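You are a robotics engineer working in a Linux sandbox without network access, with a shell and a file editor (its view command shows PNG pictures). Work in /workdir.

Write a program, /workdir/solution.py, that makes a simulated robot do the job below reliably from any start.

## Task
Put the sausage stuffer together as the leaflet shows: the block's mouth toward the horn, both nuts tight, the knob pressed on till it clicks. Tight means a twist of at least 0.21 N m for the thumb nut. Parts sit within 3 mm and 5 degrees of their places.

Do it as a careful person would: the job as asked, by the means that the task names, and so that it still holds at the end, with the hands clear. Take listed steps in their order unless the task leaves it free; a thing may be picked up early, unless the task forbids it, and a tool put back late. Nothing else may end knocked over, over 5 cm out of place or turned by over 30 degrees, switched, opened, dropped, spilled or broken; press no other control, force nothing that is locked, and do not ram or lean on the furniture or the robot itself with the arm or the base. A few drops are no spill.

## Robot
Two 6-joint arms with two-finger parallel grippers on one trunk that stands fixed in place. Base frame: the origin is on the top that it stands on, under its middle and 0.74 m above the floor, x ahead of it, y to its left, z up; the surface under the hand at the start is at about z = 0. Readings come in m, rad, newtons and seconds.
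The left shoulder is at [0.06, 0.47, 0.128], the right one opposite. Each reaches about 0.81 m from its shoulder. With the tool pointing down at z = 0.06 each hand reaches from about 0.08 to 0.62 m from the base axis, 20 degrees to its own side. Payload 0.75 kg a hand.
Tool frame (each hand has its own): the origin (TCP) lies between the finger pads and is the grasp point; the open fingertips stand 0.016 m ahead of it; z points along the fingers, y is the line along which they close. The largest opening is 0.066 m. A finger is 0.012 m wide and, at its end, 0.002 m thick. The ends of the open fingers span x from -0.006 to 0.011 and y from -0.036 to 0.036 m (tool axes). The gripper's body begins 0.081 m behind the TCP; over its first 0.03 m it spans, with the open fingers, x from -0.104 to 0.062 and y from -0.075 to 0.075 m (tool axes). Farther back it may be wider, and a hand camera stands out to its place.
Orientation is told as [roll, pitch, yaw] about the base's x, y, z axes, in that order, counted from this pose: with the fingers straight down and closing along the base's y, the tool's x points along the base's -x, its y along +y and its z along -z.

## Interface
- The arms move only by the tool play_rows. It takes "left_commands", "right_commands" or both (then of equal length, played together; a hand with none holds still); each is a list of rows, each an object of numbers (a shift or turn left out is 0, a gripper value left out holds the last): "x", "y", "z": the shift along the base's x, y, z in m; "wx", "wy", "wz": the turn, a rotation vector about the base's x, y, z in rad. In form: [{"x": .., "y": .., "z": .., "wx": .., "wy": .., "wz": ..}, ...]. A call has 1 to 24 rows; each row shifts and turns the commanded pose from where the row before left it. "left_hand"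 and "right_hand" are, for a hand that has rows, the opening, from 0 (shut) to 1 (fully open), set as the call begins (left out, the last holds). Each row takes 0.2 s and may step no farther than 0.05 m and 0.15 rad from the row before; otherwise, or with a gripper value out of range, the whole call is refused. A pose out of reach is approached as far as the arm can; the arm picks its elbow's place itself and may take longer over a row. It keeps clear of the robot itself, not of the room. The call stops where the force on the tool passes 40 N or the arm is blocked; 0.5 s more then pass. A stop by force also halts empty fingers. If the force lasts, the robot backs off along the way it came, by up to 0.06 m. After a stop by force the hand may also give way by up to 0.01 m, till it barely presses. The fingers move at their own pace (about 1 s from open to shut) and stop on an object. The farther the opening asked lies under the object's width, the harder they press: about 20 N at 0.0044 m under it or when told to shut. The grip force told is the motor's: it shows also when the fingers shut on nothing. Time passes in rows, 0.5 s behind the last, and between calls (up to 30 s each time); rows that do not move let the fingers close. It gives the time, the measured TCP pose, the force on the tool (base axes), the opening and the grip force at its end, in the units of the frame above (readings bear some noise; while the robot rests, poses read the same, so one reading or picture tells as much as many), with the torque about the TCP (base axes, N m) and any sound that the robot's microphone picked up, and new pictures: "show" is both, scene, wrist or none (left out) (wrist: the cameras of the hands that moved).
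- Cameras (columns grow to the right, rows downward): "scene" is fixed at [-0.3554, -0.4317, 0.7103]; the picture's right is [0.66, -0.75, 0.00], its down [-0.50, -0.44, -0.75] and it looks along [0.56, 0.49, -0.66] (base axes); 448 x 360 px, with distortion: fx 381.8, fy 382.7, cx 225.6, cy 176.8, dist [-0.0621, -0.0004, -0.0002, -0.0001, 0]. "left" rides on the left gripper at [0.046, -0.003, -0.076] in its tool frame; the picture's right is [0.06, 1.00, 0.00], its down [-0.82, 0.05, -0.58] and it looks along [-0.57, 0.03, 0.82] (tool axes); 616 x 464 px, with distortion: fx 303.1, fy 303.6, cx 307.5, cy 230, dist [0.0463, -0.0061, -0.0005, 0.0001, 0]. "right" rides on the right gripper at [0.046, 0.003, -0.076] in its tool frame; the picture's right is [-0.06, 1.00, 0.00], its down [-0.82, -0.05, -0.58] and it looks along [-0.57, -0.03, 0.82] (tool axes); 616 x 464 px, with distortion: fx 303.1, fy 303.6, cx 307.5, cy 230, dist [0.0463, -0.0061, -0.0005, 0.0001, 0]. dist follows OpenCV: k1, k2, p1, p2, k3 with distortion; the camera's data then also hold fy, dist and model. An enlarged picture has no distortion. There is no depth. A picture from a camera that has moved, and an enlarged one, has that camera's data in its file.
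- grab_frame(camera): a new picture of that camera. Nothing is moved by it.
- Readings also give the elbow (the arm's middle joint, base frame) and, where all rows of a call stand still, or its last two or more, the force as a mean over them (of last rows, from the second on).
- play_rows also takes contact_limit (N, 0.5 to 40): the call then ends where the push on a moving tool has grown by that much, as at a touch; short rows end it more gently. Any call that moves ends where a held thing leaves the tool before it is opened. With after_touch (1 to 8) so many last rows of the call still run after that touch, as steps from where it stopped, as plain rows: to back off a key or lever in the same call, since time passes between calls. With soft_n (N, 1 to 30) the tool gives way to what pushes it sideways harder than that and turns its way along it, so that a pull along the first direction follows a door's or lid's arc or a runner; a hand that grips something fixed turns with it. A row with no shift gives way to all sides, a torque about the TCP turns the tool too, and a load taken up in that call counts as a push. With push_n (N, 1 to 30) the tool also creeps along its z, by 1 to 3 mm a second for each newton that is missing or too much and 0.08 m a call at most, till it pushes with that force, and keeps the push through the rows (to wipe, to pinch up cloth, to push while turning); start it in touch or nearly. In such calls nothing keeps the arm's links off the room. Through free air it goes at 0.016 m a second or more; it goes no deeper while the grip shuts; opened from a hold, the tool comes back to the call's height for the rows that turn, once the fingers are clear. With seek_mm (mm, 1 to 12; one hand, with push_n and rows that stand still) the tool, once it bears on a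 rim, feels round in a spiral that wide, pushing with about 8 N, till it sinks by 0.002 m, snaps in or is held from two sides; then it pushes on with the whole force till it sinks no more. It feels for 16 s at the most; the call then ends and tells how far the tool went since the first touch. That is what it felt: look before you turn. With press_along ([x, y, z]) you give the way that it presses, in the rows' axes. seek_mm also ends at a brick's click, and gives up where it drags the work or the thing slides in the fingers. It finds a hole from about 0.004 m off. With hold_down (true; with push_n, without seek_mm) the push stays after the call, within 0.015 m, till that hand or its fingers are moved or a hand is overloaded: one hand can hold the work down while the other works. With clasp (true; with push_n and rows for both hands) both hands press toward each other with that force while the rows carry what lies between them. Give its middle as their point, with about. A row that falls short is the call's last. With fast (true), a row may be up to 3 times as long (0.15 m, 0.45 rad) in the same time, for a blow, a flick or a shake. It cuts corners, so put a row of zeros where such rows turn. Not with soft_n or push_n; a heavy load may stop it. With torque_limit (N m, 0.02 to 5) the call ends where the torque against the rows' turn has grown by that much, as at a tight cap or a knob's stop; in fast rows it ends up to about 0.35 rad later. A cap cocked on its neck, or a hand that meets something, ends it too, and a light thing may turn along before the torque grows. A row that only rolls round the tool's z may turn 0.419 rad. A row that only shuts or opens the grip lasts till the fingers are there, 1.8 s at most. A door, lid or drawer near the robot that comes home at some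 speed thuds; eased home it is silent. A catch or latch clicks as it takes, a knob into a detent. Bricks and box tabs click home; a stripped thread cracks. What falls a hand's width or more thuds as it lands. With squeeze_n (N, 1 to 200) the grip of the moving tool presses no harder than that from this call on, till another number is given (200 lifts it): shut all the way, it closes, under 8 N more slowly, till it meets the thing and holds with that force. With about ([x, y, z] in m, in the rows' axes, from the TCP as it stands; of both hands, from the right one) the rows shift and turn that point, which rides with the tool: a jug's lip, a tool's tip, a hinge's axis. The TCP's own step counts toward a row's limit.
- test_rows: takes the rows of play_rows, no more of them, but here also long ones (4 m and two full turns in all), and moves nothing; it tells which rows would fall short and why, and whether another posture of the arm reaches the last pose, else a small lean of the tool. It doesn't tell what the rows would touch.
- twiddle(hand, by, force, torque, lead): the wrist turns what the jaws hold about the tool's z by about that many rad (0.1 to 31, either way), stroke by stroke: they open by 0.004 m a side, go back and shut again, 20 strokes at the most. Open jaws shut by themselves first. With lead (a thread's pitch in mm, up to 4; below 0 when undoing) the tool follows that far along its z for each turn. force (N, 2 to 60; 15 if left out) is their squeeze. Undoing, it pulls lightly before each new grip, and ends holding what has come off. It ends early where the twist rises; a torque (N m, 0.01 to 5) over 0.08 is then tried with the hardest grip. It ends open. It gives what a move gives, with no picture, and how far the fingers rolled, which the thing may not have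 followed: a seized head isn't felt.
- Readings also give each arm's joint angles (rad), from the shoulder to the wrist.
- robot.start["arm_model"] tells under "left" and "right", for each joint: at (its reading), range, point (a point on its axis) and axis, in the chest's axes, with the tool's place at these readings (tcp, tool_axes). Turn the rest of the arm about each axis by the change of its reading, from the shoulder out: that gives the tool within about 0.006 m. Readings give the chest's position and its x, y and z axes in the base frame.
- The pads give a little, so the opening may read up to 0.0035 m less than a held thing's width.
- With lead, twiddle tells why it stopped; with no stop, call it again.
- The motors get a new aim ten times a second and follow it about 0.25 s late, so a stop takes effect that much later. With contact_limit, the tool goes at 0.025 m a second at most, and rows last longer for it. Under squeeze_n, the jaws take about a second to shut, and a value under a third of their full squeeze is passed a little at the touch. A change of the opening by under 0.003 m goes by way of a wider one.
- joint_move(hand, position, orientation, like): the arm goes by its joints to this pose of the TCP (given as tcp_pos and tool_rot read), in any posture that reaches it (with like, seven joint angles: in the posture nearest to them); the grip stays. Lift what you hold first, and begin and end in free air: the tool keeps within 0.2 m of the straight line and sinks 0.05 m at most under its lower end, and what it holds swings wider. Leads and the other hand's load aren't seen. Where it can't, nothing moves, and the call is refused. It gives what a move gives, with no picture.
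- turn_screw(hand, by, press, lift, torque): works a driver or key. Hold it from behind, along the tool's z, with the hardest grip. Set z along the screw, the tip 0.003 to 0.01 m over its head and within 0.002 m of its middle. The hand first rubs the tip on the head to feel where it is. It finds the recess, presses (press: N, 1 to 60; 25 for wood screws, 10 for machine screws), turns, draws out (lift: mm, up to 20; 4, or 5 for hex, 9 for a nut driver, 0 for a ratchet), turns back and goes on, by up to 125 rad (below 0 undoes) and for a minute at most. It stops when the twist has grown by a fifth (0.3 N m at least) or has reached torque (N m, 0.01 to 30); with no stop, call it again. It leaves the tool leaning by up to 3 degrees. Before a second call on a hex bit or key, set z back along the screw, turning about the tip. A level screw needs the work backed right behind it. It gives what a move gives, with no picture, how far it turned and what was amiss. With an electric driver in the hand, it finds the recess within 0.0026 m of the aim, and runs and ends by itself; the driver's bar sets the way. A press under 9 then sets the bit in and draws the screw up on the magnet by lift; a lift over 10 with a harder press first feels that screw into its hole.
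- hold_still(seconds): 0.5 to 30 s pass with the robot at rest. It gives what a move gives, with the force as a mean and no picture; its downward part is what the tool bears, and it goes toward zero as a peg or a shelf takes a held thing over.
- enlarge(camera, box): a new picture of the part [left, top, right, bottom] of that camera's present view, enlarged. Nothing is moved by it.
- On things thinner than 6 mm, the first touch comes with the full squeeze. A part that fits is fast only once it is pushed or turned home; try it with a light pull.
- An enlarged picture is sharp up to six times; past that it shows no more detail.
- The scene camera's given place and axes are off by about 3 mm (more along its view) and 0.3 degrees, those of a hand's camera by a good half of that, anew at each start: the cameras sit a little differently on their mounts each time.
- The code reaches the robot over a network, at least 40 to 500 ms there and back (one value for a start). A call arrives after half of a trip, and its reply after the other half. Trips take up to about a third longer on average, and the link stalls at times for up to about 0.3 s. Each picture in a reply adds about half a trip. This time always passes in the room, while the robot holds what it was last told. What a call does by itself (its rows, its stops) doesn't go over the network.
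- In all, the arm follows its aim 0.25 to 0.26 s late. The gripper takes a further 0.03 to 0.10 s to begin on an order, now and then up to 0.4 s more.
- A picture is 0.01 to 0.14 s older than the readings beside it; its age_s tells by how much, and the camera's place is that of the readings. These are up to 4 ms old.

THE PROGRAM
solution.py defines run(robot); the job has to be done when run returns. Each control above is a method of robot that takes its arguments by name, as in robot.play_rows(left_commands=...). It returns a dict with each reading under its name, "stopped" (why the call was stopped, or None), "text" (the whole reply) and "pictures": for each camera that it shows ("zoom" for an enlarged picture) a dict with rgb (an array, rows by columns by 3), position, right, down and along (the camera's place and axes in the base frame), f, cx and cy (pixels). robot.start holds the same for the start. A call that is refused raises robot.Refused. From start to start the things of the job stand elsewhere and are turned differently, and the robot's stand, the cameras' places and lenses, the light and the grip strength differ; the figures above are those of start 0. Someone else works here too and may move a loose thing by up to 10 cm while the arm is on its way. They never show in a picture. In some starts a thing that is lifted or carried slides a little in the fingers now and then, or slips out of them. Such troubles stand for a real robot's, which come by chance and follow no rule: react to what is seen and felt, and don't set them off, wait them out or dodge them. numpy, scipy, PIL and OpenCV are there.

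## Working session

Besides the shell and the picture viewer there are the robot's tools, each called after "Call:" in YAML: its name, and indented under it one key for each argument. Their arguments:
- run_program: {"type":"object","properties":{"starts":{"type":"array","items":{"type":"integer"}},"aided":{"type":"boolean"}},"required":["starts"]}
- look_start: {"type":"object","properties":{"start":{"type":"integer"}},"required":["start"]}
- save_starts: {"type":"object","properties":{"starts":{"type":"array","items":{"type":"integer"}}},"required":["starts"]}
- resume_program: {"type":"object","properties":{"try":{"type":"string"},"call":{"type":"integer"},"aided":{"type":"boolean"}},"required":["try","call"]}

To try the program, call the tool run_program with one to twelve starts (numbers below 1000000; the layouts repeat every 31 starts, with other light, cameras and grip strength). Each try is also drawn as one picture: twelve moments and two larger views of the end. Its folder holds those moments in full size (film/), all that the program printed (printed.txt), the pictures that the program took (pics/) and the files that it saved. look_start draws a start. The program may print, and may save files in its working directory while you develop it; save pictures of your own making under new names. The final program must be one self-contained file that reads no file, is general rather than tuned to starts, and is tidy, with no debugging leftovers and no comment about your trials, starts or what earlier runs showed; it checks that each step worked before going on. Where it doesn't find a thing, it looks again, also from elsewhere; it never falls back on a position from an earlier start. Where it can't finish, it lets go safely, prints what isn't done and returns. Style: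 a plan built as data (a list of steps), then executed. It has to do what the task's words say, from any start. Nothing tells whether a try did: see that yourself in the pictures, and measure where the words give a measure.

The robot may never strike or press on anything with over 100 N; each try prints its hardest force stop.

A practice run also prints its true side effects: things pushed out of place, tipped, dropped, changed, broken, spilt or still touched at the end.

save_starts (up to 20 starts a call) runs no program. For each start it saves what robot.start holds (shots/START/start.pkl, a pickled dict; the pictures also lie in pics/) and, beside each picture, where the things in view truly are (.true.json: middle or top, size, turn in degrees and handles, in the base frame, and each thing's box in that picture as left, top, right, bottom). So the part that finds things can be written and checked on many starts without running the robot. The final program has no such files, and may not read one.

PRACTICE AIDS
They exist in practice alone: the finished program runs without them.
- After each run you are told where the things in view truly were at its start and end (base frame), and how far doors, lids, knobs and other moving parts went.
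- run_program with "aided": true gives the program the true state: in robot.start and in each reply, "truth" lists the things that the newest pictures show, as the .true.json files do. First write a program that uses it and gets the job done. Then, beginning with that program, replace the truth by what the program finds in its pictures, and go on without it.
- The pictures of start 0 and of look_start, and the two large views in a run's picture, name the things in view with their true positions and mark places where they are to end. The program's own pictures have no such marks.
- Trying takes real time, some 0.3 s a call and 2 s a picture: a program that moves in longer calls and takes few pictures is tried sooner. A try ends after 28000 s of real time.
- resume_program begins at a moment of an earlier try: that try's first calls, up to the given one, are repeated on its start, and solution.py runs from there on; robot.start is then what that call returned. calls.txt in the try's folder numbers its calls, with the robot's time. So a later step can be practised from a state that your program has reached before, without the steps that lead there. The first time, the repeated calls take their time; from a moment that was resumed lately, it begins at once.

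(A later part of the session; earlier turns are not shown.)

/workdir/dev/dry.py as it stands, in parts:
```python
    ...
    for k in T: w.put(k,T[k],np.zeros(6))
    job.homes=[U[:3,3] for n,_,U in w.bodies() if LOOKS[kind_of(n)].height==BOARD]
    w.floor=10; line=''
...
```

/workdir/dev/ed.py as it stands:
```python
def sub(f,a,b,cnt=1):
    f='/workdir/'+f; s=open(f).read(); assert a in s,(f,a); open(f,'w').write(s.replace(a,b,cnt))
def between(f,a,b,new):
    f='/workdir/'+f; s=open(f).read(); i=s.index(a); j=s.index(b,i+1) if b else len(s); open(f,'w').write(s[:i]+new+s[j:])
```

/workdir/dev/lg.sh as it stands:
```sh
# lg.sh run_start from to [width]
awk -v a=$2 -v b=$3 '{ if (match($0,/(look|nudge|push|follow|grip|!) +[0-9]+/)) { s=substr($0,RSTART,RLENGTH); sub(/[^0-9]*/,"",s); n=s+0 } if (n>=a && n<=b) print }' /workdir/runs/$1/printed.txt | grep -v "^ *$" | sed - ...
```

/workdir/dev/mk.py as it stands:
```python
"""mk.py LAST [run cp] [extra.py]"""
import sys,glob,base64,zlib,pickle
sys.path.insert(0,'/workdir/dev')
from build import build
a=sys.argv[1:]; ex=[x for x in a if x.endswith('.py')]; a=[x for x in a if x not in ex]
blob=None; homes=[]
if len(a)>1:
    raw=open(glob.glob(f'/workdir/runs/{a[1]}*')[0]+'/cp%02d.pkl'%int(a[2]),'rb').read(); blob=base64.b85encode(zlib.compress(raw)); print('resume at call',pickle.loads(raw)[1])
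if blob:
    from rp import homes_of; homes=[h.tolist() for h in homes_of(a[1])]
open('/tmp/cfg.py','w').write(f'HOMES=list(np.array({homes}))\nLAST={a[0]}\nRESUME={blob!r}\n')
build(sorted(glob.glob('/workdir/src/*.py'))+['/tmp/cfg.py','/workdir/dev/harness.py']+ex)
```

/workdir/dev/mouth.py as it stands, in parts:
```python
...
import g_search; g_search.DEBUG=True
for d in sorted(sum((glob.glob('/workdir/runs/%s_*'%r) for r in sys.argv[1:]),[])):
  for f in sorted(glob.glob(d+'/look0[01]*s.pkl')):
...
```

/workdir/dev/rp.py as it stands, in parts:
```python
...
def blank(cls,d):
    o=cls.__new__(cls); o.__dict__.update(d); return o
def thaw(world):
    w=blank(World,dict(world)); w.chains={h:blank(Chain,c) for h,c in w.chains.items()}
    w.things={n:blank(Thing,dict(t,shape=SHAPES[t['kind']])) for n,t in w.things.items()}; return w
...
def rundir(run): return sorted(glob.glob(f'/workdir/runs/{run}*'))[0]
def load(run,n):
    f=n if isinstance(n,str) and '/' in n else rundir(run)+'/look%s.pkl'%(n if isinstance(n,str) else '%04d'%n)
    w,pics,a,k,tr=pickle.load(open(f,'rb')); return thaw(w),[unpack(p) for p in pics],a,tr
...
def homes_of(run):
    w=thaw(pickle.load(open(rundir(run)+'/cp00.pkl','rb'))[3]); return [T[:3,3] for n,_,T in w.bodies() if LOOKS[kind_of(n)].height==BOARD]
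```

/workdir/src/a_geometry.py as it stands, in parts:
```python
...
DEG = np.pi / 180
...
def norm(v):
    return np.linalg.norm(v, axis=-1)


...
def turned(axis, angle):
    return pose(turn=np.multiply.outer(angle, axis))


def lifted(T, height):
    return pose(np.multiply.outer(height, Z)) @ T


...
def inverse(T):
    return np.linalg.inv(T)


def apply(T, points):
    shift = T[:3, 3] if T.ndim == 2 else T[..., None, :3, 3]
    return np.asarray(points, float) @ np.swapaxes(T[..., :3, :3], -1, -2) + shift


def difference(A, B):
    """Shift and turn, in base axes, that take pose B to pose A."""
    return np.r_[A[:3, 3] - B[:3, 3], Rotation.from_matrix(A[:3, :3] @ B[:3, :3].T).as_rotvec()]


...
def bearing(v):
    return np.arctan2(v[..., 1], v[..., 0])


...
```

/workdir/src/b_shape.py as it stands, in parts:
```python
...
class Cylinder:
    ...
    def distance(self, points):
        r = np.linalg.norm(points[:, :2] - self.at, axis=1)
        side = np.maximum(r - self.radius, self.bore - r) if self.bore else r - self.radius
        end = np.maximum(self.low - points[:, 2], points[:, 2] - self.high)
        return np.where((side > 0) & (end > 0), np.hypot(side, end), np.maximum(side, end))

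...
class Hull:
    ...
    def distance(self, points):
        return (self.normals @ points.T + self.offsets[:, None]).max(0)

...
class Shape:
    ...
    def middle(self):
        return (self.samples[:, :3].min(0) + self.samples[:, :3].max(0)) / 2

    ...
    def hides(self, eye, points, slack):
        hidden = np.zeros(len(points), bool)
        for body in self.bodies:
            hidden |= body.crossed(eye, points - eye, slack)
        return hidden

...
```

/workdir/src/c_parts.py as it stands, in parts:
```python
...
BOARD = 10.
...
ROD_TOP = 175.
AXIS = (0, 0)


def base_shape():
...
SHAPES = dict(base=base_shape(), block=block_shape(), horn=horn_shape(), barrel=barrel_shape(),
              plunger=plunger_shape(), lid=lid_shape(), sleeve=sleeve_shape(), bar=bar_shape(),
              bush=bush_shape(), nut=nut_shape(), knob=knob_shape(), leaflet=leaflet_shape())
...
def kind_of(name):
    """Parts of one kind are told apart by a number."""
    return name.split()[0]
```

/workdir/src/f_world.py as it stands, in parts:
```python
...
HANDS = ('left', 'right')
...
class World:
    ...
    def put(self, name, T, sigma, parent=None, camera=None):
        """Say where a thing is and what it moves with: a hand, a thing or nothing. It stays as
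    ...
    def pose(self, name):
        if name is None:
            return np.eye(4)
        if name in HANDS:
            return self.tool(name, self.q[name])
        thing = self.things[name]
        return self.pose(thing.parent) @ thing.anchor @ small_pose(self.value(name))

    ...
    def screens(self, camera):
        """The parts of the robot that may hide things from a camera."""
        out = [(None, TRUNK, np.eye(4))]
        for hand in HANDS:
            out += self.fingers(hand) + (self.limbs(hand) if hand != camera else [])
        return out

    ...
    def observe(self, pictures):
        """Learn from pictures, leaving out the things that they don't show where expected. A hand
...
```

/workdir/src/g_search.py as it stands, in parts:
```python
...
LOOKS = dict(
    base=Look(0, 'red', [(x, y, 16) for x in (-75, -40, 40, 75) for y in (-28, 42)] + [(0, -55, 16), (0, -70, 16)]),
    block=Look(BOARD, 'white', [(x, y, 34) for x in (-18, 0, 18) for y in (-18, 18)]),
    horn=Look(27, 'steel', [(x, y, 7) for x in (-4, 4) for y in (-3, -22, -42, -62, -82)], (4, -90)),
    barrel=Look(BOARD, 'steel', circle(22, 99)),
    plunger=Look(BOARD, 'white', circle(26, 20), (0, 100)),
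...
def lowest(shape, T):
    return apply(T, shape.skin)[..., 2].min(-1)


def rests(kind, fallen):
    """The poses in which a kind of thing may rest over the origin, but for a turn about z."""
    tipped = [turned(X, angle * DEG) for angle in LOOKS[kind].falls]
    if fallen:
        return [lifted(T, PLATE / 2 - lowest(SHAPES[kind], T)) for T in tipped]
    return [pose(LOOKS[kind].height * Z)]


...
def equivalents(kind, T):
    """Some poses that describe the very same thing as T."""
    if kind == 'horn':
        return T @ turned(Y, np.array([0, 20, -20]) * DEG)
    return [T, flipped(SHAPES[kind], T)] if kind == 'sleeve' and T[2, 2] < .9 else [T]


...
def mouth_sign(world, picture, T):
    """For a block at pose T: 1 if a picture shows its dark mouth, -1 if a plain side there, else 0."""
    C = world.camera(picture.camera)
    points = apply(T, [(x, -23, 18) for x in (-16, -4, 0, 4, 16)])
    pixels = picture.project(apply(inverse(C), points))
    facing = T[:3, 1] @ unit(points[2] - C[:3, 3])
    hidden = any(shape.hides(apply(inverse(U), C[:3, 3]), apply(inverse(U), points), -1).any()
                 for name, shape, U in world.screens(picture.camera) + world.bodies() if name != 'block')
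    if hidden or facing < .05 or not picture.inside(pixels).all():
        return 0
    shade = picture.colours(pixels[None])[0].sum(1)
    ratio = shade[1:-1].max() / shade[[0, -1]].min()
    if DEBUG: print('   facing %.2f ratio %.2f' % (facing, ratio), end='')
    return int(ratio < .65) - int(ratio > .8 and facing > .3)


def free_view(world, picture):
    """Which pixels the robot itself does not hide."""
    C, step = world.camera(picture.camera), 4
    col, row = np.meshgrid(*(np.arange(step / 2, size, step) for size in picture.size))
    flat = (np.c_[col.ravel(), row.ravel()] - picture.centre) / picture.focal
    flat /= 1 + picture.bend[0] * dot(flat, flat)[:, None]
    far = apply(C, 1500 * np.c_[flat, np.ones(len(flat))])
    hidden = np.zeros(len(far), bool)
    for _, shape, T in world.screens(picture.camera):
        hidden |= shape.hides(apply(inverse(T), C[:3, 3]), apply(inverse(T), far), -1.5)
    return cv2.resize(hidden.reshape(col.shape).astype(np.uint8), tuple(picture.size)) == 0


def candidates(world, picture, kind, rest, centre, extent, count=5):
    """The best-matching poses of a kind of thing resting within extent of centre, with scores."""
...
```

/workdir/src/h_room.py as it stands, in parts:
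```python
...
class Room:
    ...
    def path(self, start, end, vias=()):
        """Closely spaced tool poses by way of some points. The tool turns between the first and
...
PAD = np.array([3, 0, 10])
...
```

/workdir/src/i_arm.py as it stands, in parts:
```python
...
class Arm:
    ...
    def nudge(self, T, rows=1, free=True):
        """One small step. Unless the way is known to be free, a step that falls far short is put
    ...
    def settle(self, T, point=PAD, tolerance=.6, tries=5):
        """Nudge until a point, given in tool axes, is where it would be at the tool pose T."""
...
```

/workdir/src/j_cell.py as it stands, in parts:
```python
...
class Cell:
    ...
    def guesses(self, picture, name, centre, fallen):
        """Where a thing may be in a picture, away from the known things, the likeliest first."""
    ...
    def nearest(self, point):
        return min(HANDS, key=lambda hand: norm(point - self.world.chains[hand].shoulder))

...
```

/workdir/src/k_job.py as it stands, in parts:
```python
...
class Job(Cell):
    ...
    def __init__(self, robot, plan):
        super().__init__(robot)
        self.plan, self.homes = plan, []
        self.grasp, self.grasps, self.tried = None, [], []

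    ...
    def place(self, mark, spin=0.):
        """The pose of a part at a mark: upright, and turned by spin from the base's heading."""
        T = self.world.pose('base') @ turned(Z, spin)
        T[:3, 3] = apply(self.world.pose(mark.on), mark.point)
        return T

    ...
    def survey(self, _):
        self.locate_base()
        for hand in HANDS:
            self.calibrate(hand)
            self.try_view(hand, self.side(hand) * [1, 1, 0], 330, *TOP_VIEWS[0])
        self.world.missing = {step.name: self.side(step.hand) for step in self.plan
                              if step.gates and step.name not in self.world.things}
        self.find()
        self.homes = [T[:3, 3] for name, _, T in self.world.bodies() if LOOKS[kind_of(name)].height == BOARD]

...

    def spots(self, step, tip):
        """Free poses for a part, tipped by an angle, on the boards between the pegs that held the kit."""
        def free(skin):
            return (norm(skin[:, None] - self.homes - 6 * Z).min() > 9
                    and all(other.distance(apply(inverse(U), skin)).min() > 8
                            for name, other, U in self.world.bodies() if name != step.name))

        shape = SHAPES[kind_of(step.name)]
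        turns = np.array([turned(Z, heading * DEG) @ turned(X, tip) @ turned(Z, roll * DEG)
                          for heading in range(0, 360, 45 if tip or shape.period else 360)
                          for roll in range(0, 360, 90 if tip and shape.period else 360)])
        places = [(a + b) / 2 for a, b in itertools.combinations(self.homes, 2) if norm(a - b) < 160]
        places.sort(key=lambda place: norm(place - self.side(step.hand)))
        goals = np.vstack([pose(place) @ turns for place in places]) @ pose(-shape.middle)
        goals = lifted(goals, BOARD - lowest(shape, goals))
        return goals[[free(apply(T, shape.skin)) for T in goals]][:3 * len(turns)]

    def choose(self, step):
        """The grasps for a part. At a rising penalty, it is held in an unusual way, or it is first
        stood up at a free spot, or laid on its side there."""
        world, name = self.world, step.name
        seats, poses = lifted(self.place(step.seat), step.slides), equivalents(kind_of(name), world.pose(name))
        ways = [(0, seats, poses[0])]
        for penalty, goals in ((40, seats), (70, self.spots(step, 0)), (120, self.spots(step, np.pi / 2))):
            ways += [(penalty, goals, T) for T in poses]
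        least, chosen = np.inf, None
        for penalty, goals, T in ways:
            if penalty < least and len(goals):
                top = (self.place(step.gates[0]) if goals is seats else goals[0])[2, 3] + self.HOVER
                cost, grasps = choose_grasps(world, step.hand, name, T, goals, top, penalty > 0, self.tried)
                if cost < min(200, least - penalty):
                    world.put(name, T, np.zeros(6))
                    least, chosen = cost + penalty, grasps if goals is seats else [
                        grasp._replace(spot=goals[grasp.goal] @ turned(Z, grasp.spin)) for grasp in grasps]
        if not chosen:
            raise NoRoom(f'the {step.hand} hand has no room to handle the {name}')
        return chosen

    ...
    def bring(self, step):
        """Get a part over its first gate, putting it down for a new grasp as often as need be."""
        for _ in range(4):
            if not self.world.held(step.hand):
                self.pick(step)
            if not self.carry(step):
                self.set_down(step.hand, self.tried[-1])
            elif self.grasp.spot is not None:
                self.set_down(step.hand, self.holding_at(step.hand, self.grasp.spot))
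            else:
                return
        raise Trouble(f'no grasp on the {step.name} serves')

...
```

View /workdir/pics/m.png

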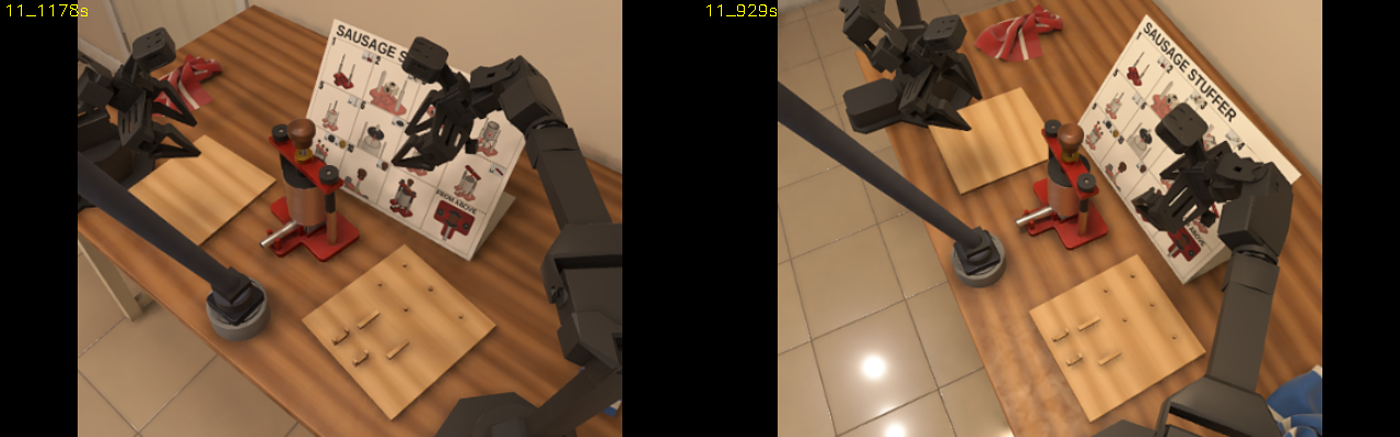

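```bash
cd /workdir/dev && python3 - <<'EOF'
from ed import *
sub('src/g_search.py',"    if DEBUG: print('   facing %.2f ratio %.2f' % (facing, ratio), end='')\n","")
sub('src/g_search.py',"facing < .05 or","facing < .04 or")
sub('src/g_search.py',"int(ratio < .65) - int(ratio > .8 and facing > .3)","int(ratio < .6) - int(ratio > .8 and facing > .18)")
between('src/k_job.py','    def spots(','    def choose(','''    def spots(self, step, tip):
        """The roomiest poses for a part, tipped by an angle, on the boards and off their pegs."""
        def room(T):
            skin = apply(T, shape.skin)
            return (norm(skin[:, None] - pegs).min() > 9) * min(
                other.distance(apply(inverse(U), skin)).min() for name, other, U in bodies if name != step.name)

        shape, bodies = SHAPES[kind_of(step.name)], self.world.bodies()
        pegs = [home + 6 * Z for name, home in self.homes.items() if kind_of(name) in PEGGED]
        turns = np.array([turned(Z, heading * DEG) @ turned(X, tip) @ turned(Z, roll * DEG)
                          for heading in range(0, 360, 45 if tip or shape.period else 360)
                          for roll in range(0, 360, 90 if tip and shape.period else 360)])
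        homes = [home for home in self.homes.values() if self.nearest(home) == step.hand]
        goals = np.vstack([pose((a + b) / 2) @ turns @ pose(-shape.middle)
                           for a, b in itertools.combinations_with_replacement(homes, 2)])
        goals = lifted(goals, BOARD - lowest(shape, goals))
        gaps = np.array([room(T) for T in goals])
        return goals[np.argsort(-gaps)[:min(3 * len(turns) + 4, np.sum(gaps > 8))]]

''')
sub('src/k_job.py',"self.homes = [T[:3, 3] for name, _, T in self.world.bodies() if LOOKS[kind_of(name)].height == BOARD]","self.homes = {name: T[:3, 3] for name, _, T in self.world.bodies() if LOOKS[kind_of(name)].height == BOARD}")
sub('src/k_job.py',"self.plan, self.homes = plan, []","self.plan, self.homes = plan, {}")
sub('src/c_parts.py',"AXIS = (0, 0)\n","AXIS = (0, 0)\nPEGGED = ('sleeve', 'bush', 'nut')\n")
sub('dev/dry.py',"job.homes=[U[:3,3] for n,_,U in w.bodies() if LOOKS[kind_of(n)].height==BOARD]","job.homes={n:U[:3,3] for n,_,U in w.bodies() if LOOKS[kind_of(n)].height==BOARD}")
sub('dev/rp.py',"return [T[:3,3] for n,_,T in w.bodies() if LOOKS[kind_of(n)].height==BOARD]","return {n:T[:3,3] for n,_,T in w.bodies() if LOOKS[kind_of(n)].height==BOARD}")
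EOF
(timeout 560 python3 dry.py -f 101 102 103 > /tmp/a.txt 2>&1 & timeout 560 python3 dry.py -f 104 105 106 >/tmp/b.txt 2>&1; wait); cat /tmp/a.txt /tmp/b.txt | cut -c1-170
```

```text
START 101 [210.6  30.    0. ] -71 14
   block [125.6 235.   22.2] [ 0.2 -1.  -0. ] l-90/6=7tLIE l-60/8=13tUP l20/10=8tUP l-40/0=38t 41s
   horn [  66.4 -137.1   10.9] [ 0.  -0.1  1. ] r-5/0=24 5s
   barrel [236.1 363.3  38.1] [-0.9  0.5  0. ] T:left hand has no room to FAIL:right hand has no room t 9s
   plunger [239.3 153.5  31.8] [ 0.9 -0.4 -0.2] l70/0=16t 6s
   lid [159.9 273.4  22.5] [0. 0. 1.] l0/0=7 2s
   sleeve 1 [ 225.1 -108.3    8.4] [ 0.6 -0.8  0. ] r90/0=26t 8s
   sleeve 2 [ 233.2 -185.9    8.4] [0.7 0.7 0. ] r-80/3=42t 20s
   bar [139.4 -82.4   5.8] [0. 0. 1.] r10/0=65 4s
   bush [ 225.8 -210.    20.7] [-0.  0. -1.] r-140/14=40tLIE r-45/0=45 12s
   nut 1 [ 207.5 -105.8    8.7] [ 0.  0. -1.] r130/23=28tLIE r80/0=17t 12s
   nut 2 [ 219.8 -158.6   25.6] [0.7 0.8 0. ] r-70/0=29t 5s
   knob [ 175.8 -139.8   20.4] [ 0. -0. -1.] r130/22=15tLIE r-45/0=6 10s
START 102 [163.3   1.4   0. ] -93 14
   block [ 94.8 230.2  32.2] [ 0.9 -0.3  0. ] l90/3=7tLIE l-60/8=21tUP l20/8=8tUP l-20/11=9tUP T:rasp on the block serves FAIL:right hand has no room t 68s
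   horn [  70.1 -123.5   20.9] [-0.  -0.1  1. ] r5/0=17 4s
   barrel [172.3 129.1  38.1] [1. 0. 0.] T:left hand has no room to FAIL:right hand has no room t 2s
   plunger [166.4 159.4  31.8] [-1.   0.  -0.2] l45/0=7 2s
   lid [104.1 164.8  22.4] [0. 0. 1.] l0/0=8 2s
   sleeve 1 [254.  -87.3   8.4] [ 0.1 -1.   0. ] r90/0=26t 7s
   sleeve 2 [ 287.2 -239.7   18.4] [-0.9 -0.5  0. ] r80/2=38t 13s
   bar [  96.6 -238.6    5.8] [0. 0. 1.] r0/0=43 2s
   bush [ 224.6 -128.1   20.7] [-0. -0. -1.] r130/15=39tLIE r45/0=76 20s
   nut 1 [ 205.8 -107.6   15.6] [-1.   0.3  0. ] r90/0=78t 10s
   nut 2 [ 252.8 -240.7   25.6] [-0.2  1.   0. ] r45/0=21 3s
   knob [ 176.5 -307.7   21.4] [ 0.2 -1.   0. ] r-45/0=15 2s
START 103 [214.9  22.1   0. ] -112 14
   block [ 90.3 142.   32.2] [-1.   0.3 -0. ] l40/10=12tUP l20/10=8tUP l-20/10=9tUP l50/10=14tUP T:rasp on the block serves FAIL:right hand has no room t 36s
   horn [109.5 -82.2  20.9] [-0.1  0.   1. ] r0/0=20 2s
   barrel [239.5 308.1  38.1] [-0.8 -0.6  0. ] l20/0=41t 4s
   plunger [164.5 218.2  21.8] [-0.9  0.4 -0.2] l45/0=7 2s
   lid [152.5 157.7  12.4] [0. 0. 1.] l0/0=7 1s
   sleeve 1 [272.9 -37.4   8.4] [0.2 1.  0. ] r-70/0=40t 8s
   sleeve 2 [ 245.8 -199.9   18.4] [-0.9 -0.5  0. ] r80/3=40t 15s
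   bar [ 116.2 -153.8   15.8] [0. 0. 1.] r-10/0=60 2s
   bush [ 232.  -268.3   14.9] [-0.6  0.8  0. ] r-60/1=25tUP r-10/0=33 11s
   nut 1 [182.2 -86.3   8.7] [-0.  0. -1.] r130/26=28tLIE r-45/0=11 30s
   nut 2 [ 185.7 -237.5   18.7] [-0.  0. -1.] r130/10=27tLIE r-45/0=10 15s
   knob [ 115.8 -102.3   30.4] [-0.  0. -1.] r130/6=15tLIE r45/0=13 16s
START 104 [200.8   1.7   0. ] -89 14
   block [103.7 120.5  20.9] [ 0. -0.  1.] l-35/0=5 9s
   horn [ 71.4 -96.7  20.9] [-0.  -0.1  1. ] r-5/0=27 3s
   barrel [242.9 340.9  48.1] [-0.2  1.   0. ] l10/0=16 l10/0=56 l10/0=65 13s
   plunger [234.  119.7  21.8] [-0.7  0.7 -0.2] l45/0=7 5s
   lid [ 91.6 317.9  22.4] [0. 0. 1.] l-5/0=9 2s
   sleeve 1 [ 303.5 -157.6    8.4] [0.3 0.9 0. ] r80/0=31t 11s
   sleeve 2 [ 216.5 -239.3   18.4] [0.5 0.9 0. ] r-70/2=46t 8s
   bar [  98.  -161.7    5.8] [0. 0. 1.] r0/0=44 2s
   bush [ 243.1 -285.2   20.7] [-0. -0. -1.] r130/12=35tLIE r-80/0=54t 27s
   nut 1 [ 245.5 -211.8    8.7] [ 0.  0. -1.] r-140/17=29tLIE r80/0=17t 15s
   nut 2 [ 187.9 -186.4    8.7] [-0. -0. -1.] r130/14=28tLIE r-50/0=22t 17s
   knob [ 153.4 -145.5   31.4] [ 0.9 -0.5  0. ] r-45/0=5 1s
START 105 [179.9  25.6   0. ] -94 14
   block [ 74.2 187.1  32.2] [0.4 0.9 0. ] l50/15=13tUP l-40/0=47 22s
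   horn [107.2 -68.7  10.9] [-0.  -0.1  1. ] r0/0=34 4s
   barrel [190.6 344.4  38.1] [ 1.  -0.3  0. ] l10/0=21 8s
   plunger [185.1 252.5  31.8] [ 1.  -0.1 -0.2] l70/0=16t 6s
   lid [187.6 150.3  22.4] [0. 0. 1.] l0/0=7 5s
   sleeve 1 [ 225.9 -130.8    8.4] [-1.   0.1  0. ] r90/0=26t 8s
   sleeve 2 [ 287.8 -192.1   18.4] [-0.2  1.   0. ] r80/2=38t 24s
   bar [ 170.6 -106.4   15.8] [0. 0. 1.] r-10/0=65 7s
   bush [ 262.6 -113.6   20.7] [ 0. -0. -1.] r130/15=35tLIE r-60/1=25tUP r-10/0=33 21s
   nut 1 [ 186.9 -122.9   18.7] [ 0. -0. -1.] r130/5=27tLIE r-45/0=8 12s
   nut 2 [201.9 -97.8  25.6] [-0.6  0.8  0. ] r100/2=11tLIE r-45/0=9 30s
   knob [180.2 -91.2  30.4] [-0. -0. -1.] r130/17=15tLIE r70/0=14t 9s
START 106 [219.   44.1   0. ] -88 14
   block [104.2 152.6  23.2] [-0.5 -0.9 -0. ] l-90/5=7tLIE l-45/0=6 32s
   horn [  53.  -108.    10.9] [ 0.  -0.1  1. ] r-5/0=17 3s
   barrel [241.5 303.3  48.1] [-1.  -0.3  0. ] l10/0=13 4s
   plunger [177.4 233.   31.8] [ 0.2 -1.  -0.2] l90/0=21t 4s
   lid [152.  218.9  22.4] [0. 0. 1.] l0/0=7 2s
   sleeve 1 [220.3 -95.8  18.4] [-1.   0.1  0. ] r-80/0=31t 18s
   sleeve 2 [ 243.  -173.4    8.4] [-1.  -0.1  0. ] r-70/1=38tUP r40/2=13 14s
   bar [ 177.3 -105.5    5.8] [0. 0. 1.] r-10/0=34t 3s
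   bush [ 242.6 -243.2   14.9] [-0.5 -0.9  0. ] r-70/0=57t 29s
   nut 1 [ 192.7 -169.9   18.7] [ 0. -0. -1.] r130/23=28tLIE r80/0=17t 16s
   nut 2 [ 152.3 -176.2   18.7] [ 0.  0. -1.] r130/24=28tLIE r-45/0=9 18s
   knob [ 176.8 -215.3   30.4] [-0. -0. -1.] r130/20=15tLIE r45/0=8 14s
```

```bash
cd /workdir/dev && python3 - <<'EOF'
from ed import *
between('src/k_job.py','    def spots(','        least, chosen = np.inf','''    def spots(self, step, tip, headings):
        """The roomiest poses for a part on the boards and off their pegs, tipped by an angle and
        turned by some degrees from how it was laid out."""
        def room(T):
            skin = apply(T, shape.skin)
            return (norm(skin[:, None] - pegs).min() > 9) * min(
                other.distance(apply(inverse(U), skin)).min() for name, other, U in bodies if name != step.name)

        shape, bodies = SHAPES[kind_of(step.name)], self.world.bodies()
        pegs = [apply(T, 6 * Z) for name, T in self.homes.items() if kind_of(name) in PEGGED]
        places = [T[:3, 3] for name, T in self.homes.items()
                  if LOOKS[kind_of(name)].height == BOARD and self.nearest(T[:3, 3]) == step.hand]
        turns = np.array([turned(Z, bearing(self.homes[step.name][:3, 0]) + heading * DEG)
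                          @ turned(X, tip * DEG) @ turned(Z, roll * DEG)
                          for heading in headings for roll in range(0, 360, 90 if tip and shape.period else 360)])
        goals = np.vstack([pose((a + b) / 2) @ turns @ pose(-shape.middle)
                           for a, b in itertools.combinations_with_replacement(places, 2)])
        goals = lifted(goals, BOARD - lowest(shape, goals))
        gaps = np.array([room(T) for T in goals])
        return goals[np.argsort(-gaps)[:min(3 * len(turns) + 4, np.sum(gaps > 8))]]

    def choose(self, step):
        """The grasps for a part. At a rising penalty, it is held in an unusual way, or it is first
        stood up at a free spot, or laid on its side there."""
        world, name = self.world, step.name
        seats, poses = lifted(self.place(step.seat), step.slides), equivalents(kind_of(name), world.pose(name))
        around = range(0, 360, 45)
        if poses[0][2, 2] > .9:
            detours = [(150, self.spots(step, 0, [0]))]
        else:
            detours = [(70, self.spots(step, 0, around if SHAPES[kind_of(name)].period else [0])),
                       (120, self.spots(step, 90, around))]
        ways = [(0, seats, poses[0])] + [(*way, T) for way in [(40, seats)] + detours for T in poses]
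''')
sub('src/k_job.py',"self.homes = {name: T[:3, 3] for name, _, T in self.world.bodies() if LOOKS[kind_of(name)].height == BOARD}","self.homes = {name: T for name, _, T in self.world.bodies()}")
sub('src/k_job.py',"for _ in range(4):\n            if not self.world.held","for _ in range(5):\n            if not self.world.held")
sub('dev/dry.py',"job.homes={n:U[:3,3] for n,_,U in w.bodies() if LOOKS[kind_of(n)].height==BOARD}","job.homes={n:U for n,_,U in w.bodies()}")
sub('dev/rp.py',"return {n:T[:3,3] for n,_,T in w.bodies() if LOOKS[kind_of(n)].height==BOARD}","return {n:T for n,_,T in w.bodies()}")
EOF
(timeout 560 python3 dry.py -f 102 103 > /tmp/a.txt 2>&1 & timeout 560 python3 dry.py 102 103 16 107 108 109 110 111 112 113 >/tmp/b.txt 2>&1; wait); grep -E "block|START|T:|Error" /tmp/a.txt | cut -c1-170; cat /tmp/b.txt | cut -c1-220
```

```text
START 102 [163.3   1.4   0. ] -93 14
   block [ 94.8 230.2  32.2] [ 0.9 -0.3  0. ] l90/3=7tLIE l90/3=7tLIE l120/3=10tLIE l60/23=14tLIE l40/21=12tUP T:rasp on the block serves FAIL:right hand has no room t 25
   barrel [172.3 129.1  38.1] [1. 0. 0.] T:left hand has no room to FAIL:right hand has no room t 4s
START 103 [214.9  22.1   0. ] -112 14
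   block [ 90.3 142.   32.2] [-1.   0.3 -0. ] l40/1=12tUP l-35/0=5 33s
START 102 [163.3   1.4   0. ] -93 14
    blo l-30/0=9 hor r0/0=3 bar l0/0=0 plu l-10/0=0 lid l0/0=8 sle r5/0=1 sle r15/0=3 bar r0/0=4 bus r-5/0=33 nut r0/0=4 nut r-10/0=6 kno r-5/0=1 
START 103 [214.9  22.1   0. ] -112 14
    blo l40/0=5 hor r0/0=4 bar l0/0=0 plu l-5/0=0 lid l0/0=7 sle r-5/0=1 sle r50/1=11 bar r-10/0=5 bus r-10/0=33 nut r0/0=4 nut r-20/0=8 kno r-15/0=1 
START 16 [198.4  44.4   0. ] -95 14
    blo l-25/0=13 hor r0/0=3 bar l0/0=0 plu l0/0=0 lid l0/0=7 sle r-5/0=1 sle r50/1=11 bar r-15/0=6 bus r-15/0=34 nut r0/0=4 nut r-25/0=9 kno r-20/0=1 
START 107 [175.8  52.3   0. ] -101 14
    blo l35/0=7 hor r0/0=3 bar l0/0=0 plu l-5/0=0 lid l0/0=7 sle r-5/0=1 sle r-30/3=12 bar r-15/0=6 bus r-15/0=33 nut r0/0=4 nut r-25/0=9 kno r-20/0=1 
START 108 [186.4  18.1   0. ] -96 14
    blo l-25/0=15 hor r0/0=3 bar l0/0=0 plu l-5/0=0 lid l0/0=7 sle r-5/0=1 sle r-25/3=12 bar r-10/0=5 bus r-15/0=33 nut r0/0=4 nut r-20/0=8 kno r-15/0=1 
START 109 [185.9  27.6   0. ] -106 14
    blo l35/0=8 hor r0/0=3 bar l0/0=0 plu l0/0=0 lid l0/0=7 sle r5/0=1 sle r50/1=11 bar r-5/0=5 bus r-10/0=33 nut r0/0=4 nut r-20/0=8 kno r-10/0=1 
START 110 [205.7  12.7   0. ] -66 14
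    blo l40/0=7 hor r0/0=3 bar l0/0=0 plu l-10/0=0 lid l-5/0=9 sle r-5/0=1 sle r20/0=5 bar r-5/0=5 bus r-10/0=33 nut r0/0=4 nut r-15/0=6 kno r-10/0=1 
START 111 [231.4  19.3   0. ] -91 14
    blo l-30/0=9 hor r0/0=3 bar l0/0=0 plu l-10/0=0 lid l-5/0=9 sle r-5/0=1 sle r25/1=10 bar r-15/0=6 bus r-15/0=34 nut r0/0=4 nut r20/0=9 kno r-15/0=1 
START 112 [170.   22.2   0. ] -70 14
    blo l-30/0=10 hor r0/0=3 bar l0/0=0 plu l-5/0=0 lid l5/0=9 sle r-5/0=1 sle r20/0=5 bar r-10/0=5 bus r-10/0=33 nut r0/0=4 nut r-15/0=6 kno r-10/0=1 
START 113 [206.2 -12.7   0. ] -96 14
    blo l-35/0=12 hor r0/0=3 bar l0/0=0 plu l-10/0=0 lid l5/0=11 sle r-5/0=1 sle r15/0=6 bar r-5/0=4 bus r-5/0=33 nut r0/0=4 nut r-15/0=6 kno r-10/0=1 
```

```bash
cd /workdir/dev && python3 - <<'EOF'
from ed import *
sub('src/k_job.py','''            detours = [(70, self.spots(step, 0, around if SHAPES[kind_of(name)].period else [0])),
                       (120, self.spots(step, 90, around))]
''','''            lying = self.spots(step, 90, around)
            detours = [(70, self.spots(step, 0, around if SHAPES[kind_of(name)].period else [0])),
                       (120, lying[lying[:, :3, 2] @ poses[0][:3, 2] < .3])]
''')
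EOF
(timeout 200 python3 dry.py -f 102 | head -2 &) ; python3 - <<'EOF'
from rp import *
for run,name,lo,hi,c0 in (('025_start12','sleeve 2',500,560,[190,-77,0]),('025_start6','bush',1246,1260,[220,-100,0])):
  for f in sorted(glob.glob(rundir(run)+'/look????.pkl')):
    n=int(f[-8:-4])
    if lo<=n<=hi:
        w,pics,a,tr=load('',f)
        if len(pics)==1 and pics[0].camera!='scene':
            w.observe(pics); c=blank(Cell,dict(world=w))
            print(n,pics[0].camera,[(apply(T,SHAPES[kind_of(name)].middle),T[:3,2]) for T in c.guesses(pics[0],name,np.array(c0),True)])
EOF
```

```text
START 102 [163.3   1.4   0. ] -93 14
   block [ 94.8 230.2  32.2] [ 0.9 -0.3  0. ] l90/3=7tLIE l90/10=8tLIE l40/1=12tUP l-30/0=13 123s
505 right [(array([189.3, -242.4, 16.4]), array([0.1, 1.0, 0.0])), (array([202.7, -147.3, 38.1]), array([0.0, 0.0, 1.0])), (array([185.9, -55.3, 38.1]), array([0.0, 0.0, 1.0]))]
510 right [(array([204.5, -152.6, 38.1]), array([0.0, 0.0, 1.0])), (array([191.0, -61.1, 38.1]), array([0.0, 0.0, 1.0])), (array([198.1, -208.5, 38.1]), array([0.0, 0.0, 1.0]))]
516 right [(array([233.9, 44.8, 16.4]), array([-0.3, -1.0, 0.0])), (array([233.5, 44.8, 16.4]), array([0.3, 1.0, 0.0])), (array([228.2, 27.5, 38.1]), array([0.0, 0.0, 1.0]))]
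522 right [(array([294.3, -39.2, 38.1]), array([0.0, 0.0, 1.0])), (array([269.7, -36.4, 38.1]), array([0.0, 0.0, 1.0]))]
527 right [(array([144.7, 0.9, 38.1]), array([0.0, 0.0, 1.0]))]
532 right [(array([222.6, 1.6, 38.1]), array([0.0, 0.0, 1.0])), (array([200.4, -153.6, 38.1]), array([0.0, 0.0, 1.0])), (array([186.0, -64.2, 38.1]), array([0.0, 0.0, 1.0]))]
537 left []
540 right [(array([194.6, -217.4, 38.1]), array([0.0, 0.0, 1.0])), (array([194.6, -162.5, 38.1]), array([0.0, 0.0, 1.0])), (array([199.3, -154.8, 38.1]), array([0.0, 0.0, 1.0]))]
545 left []
547 right [(array([193.0, -163.1, 38.1]), array([0.0, 0.0, 1.0])), (array([190.7, -229.6, 38.1]), array([0.0, 0.0, 1.0])), (array([191.1, -220.6, 38.1]), array([0.0, 0.0, 1.0]))]
553 left [(array([208.3, -246.4, 16.4]), array([0.9, -0.5, 0.0])), (array([208.3, -246.4, 16.4]), array([-0.9, 0.5, 0.0])), (array([238.7, -155.4, 38.1]), array([0.0, 0.0, 1.0]))]
556 right [(array([249.9, 101.6, 38.1]), array([0.0, 0.0, 1.0])), (array([255.5, 120.8, 16.4]), array([-0.3, -1.0, 0.0])), (array([255.1, 119.6, 16.4]), array([0.2, 1.0, 0.0]))]
560 left []
1247 right [(array([219.7, -60.9, 21.6]), array([-0.1, 0.9, 0.4])), (array([217.1, -45.3, 22.9]), array([0.1, -1.0, 0.0])), (array([220.3, -58.2, 18.7]), array([0.0, 0.0, 1.0]))]
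1252 right [(array([219.7, -62.0, 21.6]), array([-0.1, 0.9, 0.4])), (array([220.3, -61.4, 18.7]), array([0.0, 0.0, 1.0])), (array([218.6, -57.2, 21.6]), array([0.6, -0.7, 0.4]))]
1258 right [(array([217.4, -64.4, 21.6]), array([-0.1, 0.9, 0.4])), (array([217.0, -64.4, 18.7]), array([0.0, 0.0, 1.0])), (array([218.7, -62.1, 18.7]), array([0.0, -0.0, -1.0]))]
```

```bash
cd /workdir/dev && cat > gs.py <<'EOF'
from rp import *
for d in sorted(sum((glob.glob('/workdir/runs/%s_*'%r) for r in sys.argv[1:]),[])):
    cp=pickle.load(open(d+'/cp00.pkl','rb')); W=thaw(cp[3]); out=[]
    for f in sorted(glob.glob(d+'/look00??.pkl')):
        n=int(f[-8:-4])
        if n>=cp[1]: break
        w,pics,a,tr=load('',f); h=pics[0].camera
        names=[k for k in w.missing if h in HANDS and (w.missing[k][1]>0)==(h=='left')]
        if len(names) in (4,8) and (len(names)==4)==(h=='left') and not os.path.exists(f[:-4]+'s.pkl'):
            w.observe(pics); c=blank(Cell,dict(world=w))
            for k in names:
                g=c.guesses(pics[0],k,w.missing[k],False); sh=SHAPES[kind_of(k)]
                sc=candidates(w,pics[0],kind_of(k),rests(kind_of(k),False)[0],w.missing[k],220)
                e=[min(norm(apply(T,sh.middle)-W.middle(o)) for o in W.things if kind_of(o)==kind_of(k)) for T in g]
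                out.append('%s:%s(%d)'%(k[:3],''.join('Y' if x<12 else 'n' for x in e),100*max([s for s,T in sc if g and np.allclose(T,g[0])],default=0)))
                w.put(k,g[0] if e and e[0]<12 else W.pose(k),np.zeros(6),camera=h)
    print(d[-11:],*out,flush=True)
EOF
python3 gs.py 022 > /tmp/a.txt & sleep 8; python3 - <<'EOF'
from ed import *
sub('src/g_search.py','"""Which pixels the robot itself does not hide."""','"""Which pixels neither the robot nor a known part hides."""')
sub('src/g_search.py','''    for _, shape, T in world.screens(picture.camera):
        hidden''','''    for _, shape, T in world.screens(picture.camera) + world.bodies(set(world.things) - {'base', 'leaflet'}):
        hidden''')
EOF
python3 gs.py 022 > /tmp/b.txt; wait; cat /tmp/a.txt /tmp/b.txt;  python3 - <<'EOF'
from rp import *
for run,name,lo,hi,c0 in (('025_start12','sleeve 2',500,560,[190,-77,0]),):
  for f in sorted(glob.glob(rundir(run)+'/look????.pkl')):
    n=int(f[-8:-4])
    if lo<=n<=hi:
        w,pics,a,tr=load('',f)
        if len(pics)==1 and pics[0].camera!='scene':
            w.observe(pics); c=blank(Cell,dict(world=w))
            print(n,pics[0].camera,[(apply(T,SHAPES[kind_of(name)].middle),T[:3,2]) for T in c.guesses(pics[0],name,np.array(c0),True)])
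EOF
```

```text
022_start16 blo:YYY(89) bar:Y(75) plu:Y(82) lid:Y(83) hor:YYn(57) sle:YYn(99) sle:Ynn(98) bar:Ynn(93) bus:Y(85) nut:YYn(93) nut:Yn(90) kno:Y(77)
022_start17 blo:YYY(86) bar:Y(73) plu:Y(92) lid:Y(87) hor:YYn(60) sle:YYn(98) sle:Ynn(94) bar:Yn(91) bus:Y(86) nut:YYn(91) nut:Ynn(89) kno:Y(80)
022_start18 blo:YYY(83) bar:Y(71) plu:Y(92) lid:Y(88) hor:YYn(59) sle:YYn(98) sle:Ynn(97) bar:Ynn(93) bus:Y(86) nut:YYn(92) nut:Yn(91) kno:Y(79)
022_start19 blo:YYY(83) bar:Y(71) plu:Y(92) lid:Y(83) hor:YYn(63) sle:YYn(98) sle:Ynn(86) bar:Ynn(92) bus:YY(85) nut:YYn(91) nut:Ynn(91) kno:Y(80)
/022_start3 blo:YYY(88) bar:Y(71) plu:Y(93) lid:Y(85) hor:YYn(61) sle:YYn(98) sle:Ynn(96) bar:Ynn(91) bus:Y(87) nut:YY(94) nut:Y(92) kno:Y(78)
/022_start4 blo:YYY(81) bar:Yn(72) plu:Y(84) lid:Y(87) hor:YYn(62) sle:YYn(98) sle:Ynn(66) bar:Yn(92) bus:Y(87) nut:YYn(92) nut:Ynn(55) kno:Y(70)
022_start16 blo:YYY(89) bar:Y(75) plu:Y(82) lid:Y(83) hor:YYn(57) sle:YYn(99) sle:Ynn(98) bar:Ynn(93) bus:Y(85) nut:YYn(93) nut:Yn(90) kno:Y(77)
022_start17 blo:YYY(86) bar:Y(73) plu:Y(92) lid:Y(87) hor:YYn(60) sle:YYn(98) sle:Ynn(94) bar:Yn(91) bus:Y(86) nut:YYn(91) nut:Ynn(89) kno:Y(80)
022_start18 blo:YYY(83) bar:Y(71) plu:Y(92) lid:Y(88) hor:YYn(59) sle:YYn(98) sle:Ynn(97) bar:Ynn(93) bus:Y(86) nut:YYn(92) nut:Yn(91) kno:Y(79)
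022_start19 blo:YYY(83) bar:Y(71) plu:Y(92) lid:Y(83) hor:YYn(63) sle:YYn(98) sle:Ynn(86) bar:Ynn(92) bus:YY(85) nut:YYn(91) nut:Ynn(91) kno:Y(80)
/022_start3 blo:YYY(88) bar:Y(71) plu:Y(93) lid:Y(85) hor:YYn(61) sle:YYn(98) sle:Ynn(96) bar:Ynn(91) bus:Y(87) nut:YYn(94) nut:Yn(92) kno:Y(78)
/022_start4 blo:YYY(81) bar:Yn(72) plu:Y(84) lid:Y(87) hor:YYn(62) sle:YYn(98) sle:Ynn(66) bar:Yn(92) bus:Y(87) nut:YYn(92) nut:Ynn(55) kno:Y(70)
505 right [(array([185.9, -55.3, 38.1]), array([0.0, 0.0, 1.0]))]
510 right [(array([191.0, -61.1, 38.1]), array([0.0, 0.0, 1.0])), (array([179.8, -23.5, 38.1]), array([0.0, 0.0, 1.0]))]
516 right [(array([177.7, -22.4, 38.1]), array([0.0, 0.0, 1.0]))]
522 right []
527 right [(array([181.6, -57.8, 16.4]), array([0.2, 1.0, 0.0]))]
532 right [(array([186.0, -64.2, 38.1]), array([0.0, 0.0, 1.0])), (array([177.6, -21.2, 38.1]), array([0.0, 0.0, 1.0]))]
537 left []
540 right [(array([184.7, -65.1, 38.1]), array([0.0, 0.0, 1.0]))]
545 left []
547 right []
553 left []
556 right []
560 left []
```

```bash
cd /workdir && bash dev/lg.sh 025_start12 1306 1330 190; echo; bash dev/lg.sh 025_start2 1168 1190 170
```

```text
follow 1306 err [-1.3 0.7 -1.4 0.4 0.2 -0.1] w 66.0
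look 1307 r base 78/147 block 76/14 horn 95/42 nut 2 64/124[-0.1 0.4 -1.2 0.1 0.0 1.4]
identify True nut 2 [0.4 -0.9 -0.0 138.4 -24.5 20.6]
look 1308 s base 67/91 block 83/4 horn 66/19 barrel 73/27 lid 99/1 sleeve 1 97/8 bar 89/17 nut 1 92/5 nut 2 43/15
route left 2 gap 22.0 to [56.9 140.2 269.8]
follow 1309 err [0.2 0.7 -0.3 -0.2 -0.0 -0.1] w 65.5
look 1310 l base 73/100 horn 99/6 barrel 81/45 plunger 82/23 lid 57/11 sleeve 1 99/5 bar 88/76 bush 80/32 nut 1 82/31 nut 2 33/45
grasp tilt 30 [0.0 0.0 8.0] open 50 goal 0  right tries 2
route right 52 gap 15.2 to [154.0 -72.3 46.4]
follow 1311 err [-1.6 0.4 -1.7 -0.1 0.2 0.3] w 49.9
seek nut 2 0.64 [-0.6 3.1 -6.7 -0.5 -0.3 -0.3]
look 1313 r base 62/134 block 17/4 horn 67/52 barrel 83/43 lid 61/7 nut 2 63/81[0.6 0.2 0.3 -0.1 -0.1 -0.1]
follow 1314 err [1.0 1.5 11.7 2.5 -1.5 1.2] w 49.1
seek nut 2 0.57 [-0.3 -0.4 -0.0 0.1 0.0 -0.1]
look 1315 r base 72/72 block 0/0 horn 55/39 barrel 81/55 lid 46/0 nut 2 78/94
nudge 1316 z 32.9 err [2.2 3.0 11.2] F [-2.1 -24.7 29.1] w 48.9
nudge 1317 z 32.9 err [2.1 3.1 11.2] F [-2.8 -20.9 32.1] w 49.7
! 1318 play_rows ['stopped in row 1 (right hand): the force on the tool passed its limit at 47 N (the readings are from after the stop); the commanded pose is now the measured one'] 
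nudge 1318 z 32.9 err [2.2 3.5 11.2] F [-0.3 0.8 0.7] w 49.9
grip 1319 0 26.8 33.3
follow 1320 err [-0.3 0.8 -0.5 0.3 -0.0 0.3] w 25.5
seek nut 2 0.54 [1.9 2.1 0.2 2.7 1.3 1.7]
look 1321 r base 83/110 block 14/23 horn 91/38 barrel 96/72 nut 2 69/91
look 1322 s base 90/160 horn 86/50 barrel 65/47 plunger 82/26 lid 85/7 sleeve 1 91/13 bar 85/99 bush 92/33 nut 1 93/44 nut 2 39/11
route right 92 gap 11.0 to [168.0 73.3 220.6]
follow 1324 err [-0.1 2.6 11.5 -1.4 -1.7 3.1] w 25.5
seek nut 2 0.6 [-1.3 0.1 0.6 1.9 4.4 0.0]
look 1327 rls base -,94/53,83/40 barrel -,97/23,- plunger 98/38,82/24,86/52 lid 98/16,66/28,95/5 sleeve 1 -,99/13,- bar 85/101,96/190,97/105 bush 71/74,72/77,93/68 nut 1 82/27,79/78,- nut 2 
nudge 1328 z 218.9 err [-1.4 0.3 6.8] F [5.4 19.7 4.3] w 25.5
nudge 1329 z 216.1 err [0.2 -0.4 3.9] F [3.8 18.8 4.4] w 25.5
nudge 1330 z 216.2 err [0.5 -0.3 4.0] F [3.7 16.6 3.5] w 25.5

follow 1168 err [-1.1 -0.1 -1.4 -0.1 0.5 0.3] w 30.4
seek nut 1 0.67 [-0.0 0.2 0.7 -1.2 -0.3 -0.0]
look 1169 r knob 47/79 nut 1 58/109
look 1170 s base 89/213 lid 85/17 nut 2 20/31 block 75/8 horn 91/46 barrel 90/58 plunger 95/29 sleeve 1 99/15 sleeve 2 96/10 bar 88/138 nut 1 99/1
route right 45 gap 11.9 to [242.5 -229.2 45.1]
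follow 1171 err [-5.2 3.3 8.0 1.5 -0.1 0.6] w 30.1
seek nut 1 0.55 [-0.4 1.9 0.9 0.7 0.6 2.0]
look 1174 rls base 50/42,99/17,- lid -,85/57,- knob 46/23,80/47,5/13 nut 2 14/28,0/18,20/18 barrel -,99/16,- sleeve 1 95/9,92/47,- bar 63/15,96/58,- nut 1 63/107,87/91,52
route right 3 gap 16.5 to [243.0 -230.9 52.4]
follow 1175 err [-1.8 2.9 1.0 0.6 -0.8 0.6] w 29.7
! 1176 play_rows ['stopped in row 5 (right hand): the force on the tool passed its limit at 43 N (the readings are from after the stop); the commanded pose is now the mea
fit nut 1: the right hand was stopped on its way
look 1178 s base 88/214 lid 79/14 nut 2 21/31 block 78/8 horn 91/46 barrel 90/58 plunger 94/29 sleeve 1 99/16 sleeve 2 96/10 bar 89/138
look 1179 s base 90/213 lid 82/16 nut 2 21/31 block 80/8 horn 91/46 barrel 91/58 plunger 95/29 sleeve 1 99/16 sleeve 2 96/10 bar 90/138
route left 2 gap 22.0 to [38.4 114.2 269.8]
follow 1180 err [-0.3 0.2 0.7 0.0 0.1 -0.3] w 65.8
look 1181 l base 80/90 lid 60/13 block 57/3 horn 99/3 barrel 83/64 plunger 82/29 sleeve 1 86/13 sleeve 2 99/28 bar 89/96 nut 1 79/18
route right 3 gap 11.9 to [243.0 -230.9 44.4]
follow 1182 err [0.2 2.4 8.3 2.0 -0.6 0.4] w 29.7
seek nut 1 0.56 [1.4 -1.1 -0.1 1.6 1.6 1.5]
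look 1185 rls base 48/44,99/16,- lid -,86/59,- knob 33/23,84/48,0/13 nut 2 2/10,0/17,19/18 block 54/2,-,- barrel -,99/14,- sleeve 1 93/16,93/45,- bar 61/17,99/61,- nut 1 
route right 2 gap 18.6 to [241.7 -229.2 52.4]
follow 1186 err [2.6 -1.5 -0.4 -0.4 -0.4 -0.5] w 29.7
! 1187 play_rows ['stopped in row 5 (right hand): the force on the tool passed its limit at 42 N (the readings are from after the stop); the commanded pose is now the mea
fit nut 1: the right hand was stopped on its way
look 1189 s base 90/213 lid 78/14 nut 2 25/31 block 82/9 horn 91/46 barrel 90/58 plunger 94/29 sleeve 1 99/16 sleeve 2 96/10 bar 90/138
look 1190 s base 89/213 lid 78/14 nut 2 25/31 block 77/9 horn 91/46 barrel 90/58 plunger 94/29 sleeve 1 99/16 sleeve 2 96/10 bar 89/138
route left 2 gap 22.0 to [38.4 114.1 269.8]
```

```bash
cd /workdir/dev && python3 - <<'EOF'
from ed import *
between('src/i_arm.py','    def settle(','    def roll(','''    def settle(self, T, point=PAD, tolerance=.6, tries=5):
        """Nudge until a point, given in tool axes, is where it would be at the tool pose T, unless
        something holds it far off."""
        for attempt in range(tries):
            error, turn = apply(T, point) - apply(self.pose, point), norm(difference(T, self.pose)[3:])
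            there = norm(error * [1, 1, .35]) < tolerance * (1 + .15 * attempt) and turn < .012
            if there or attempt and norm(error) > 8:
                break
            self.nudge(T)

''')
EOF
cd .. && python3 dev/mk.py 15
```

```text
2449 lines
```

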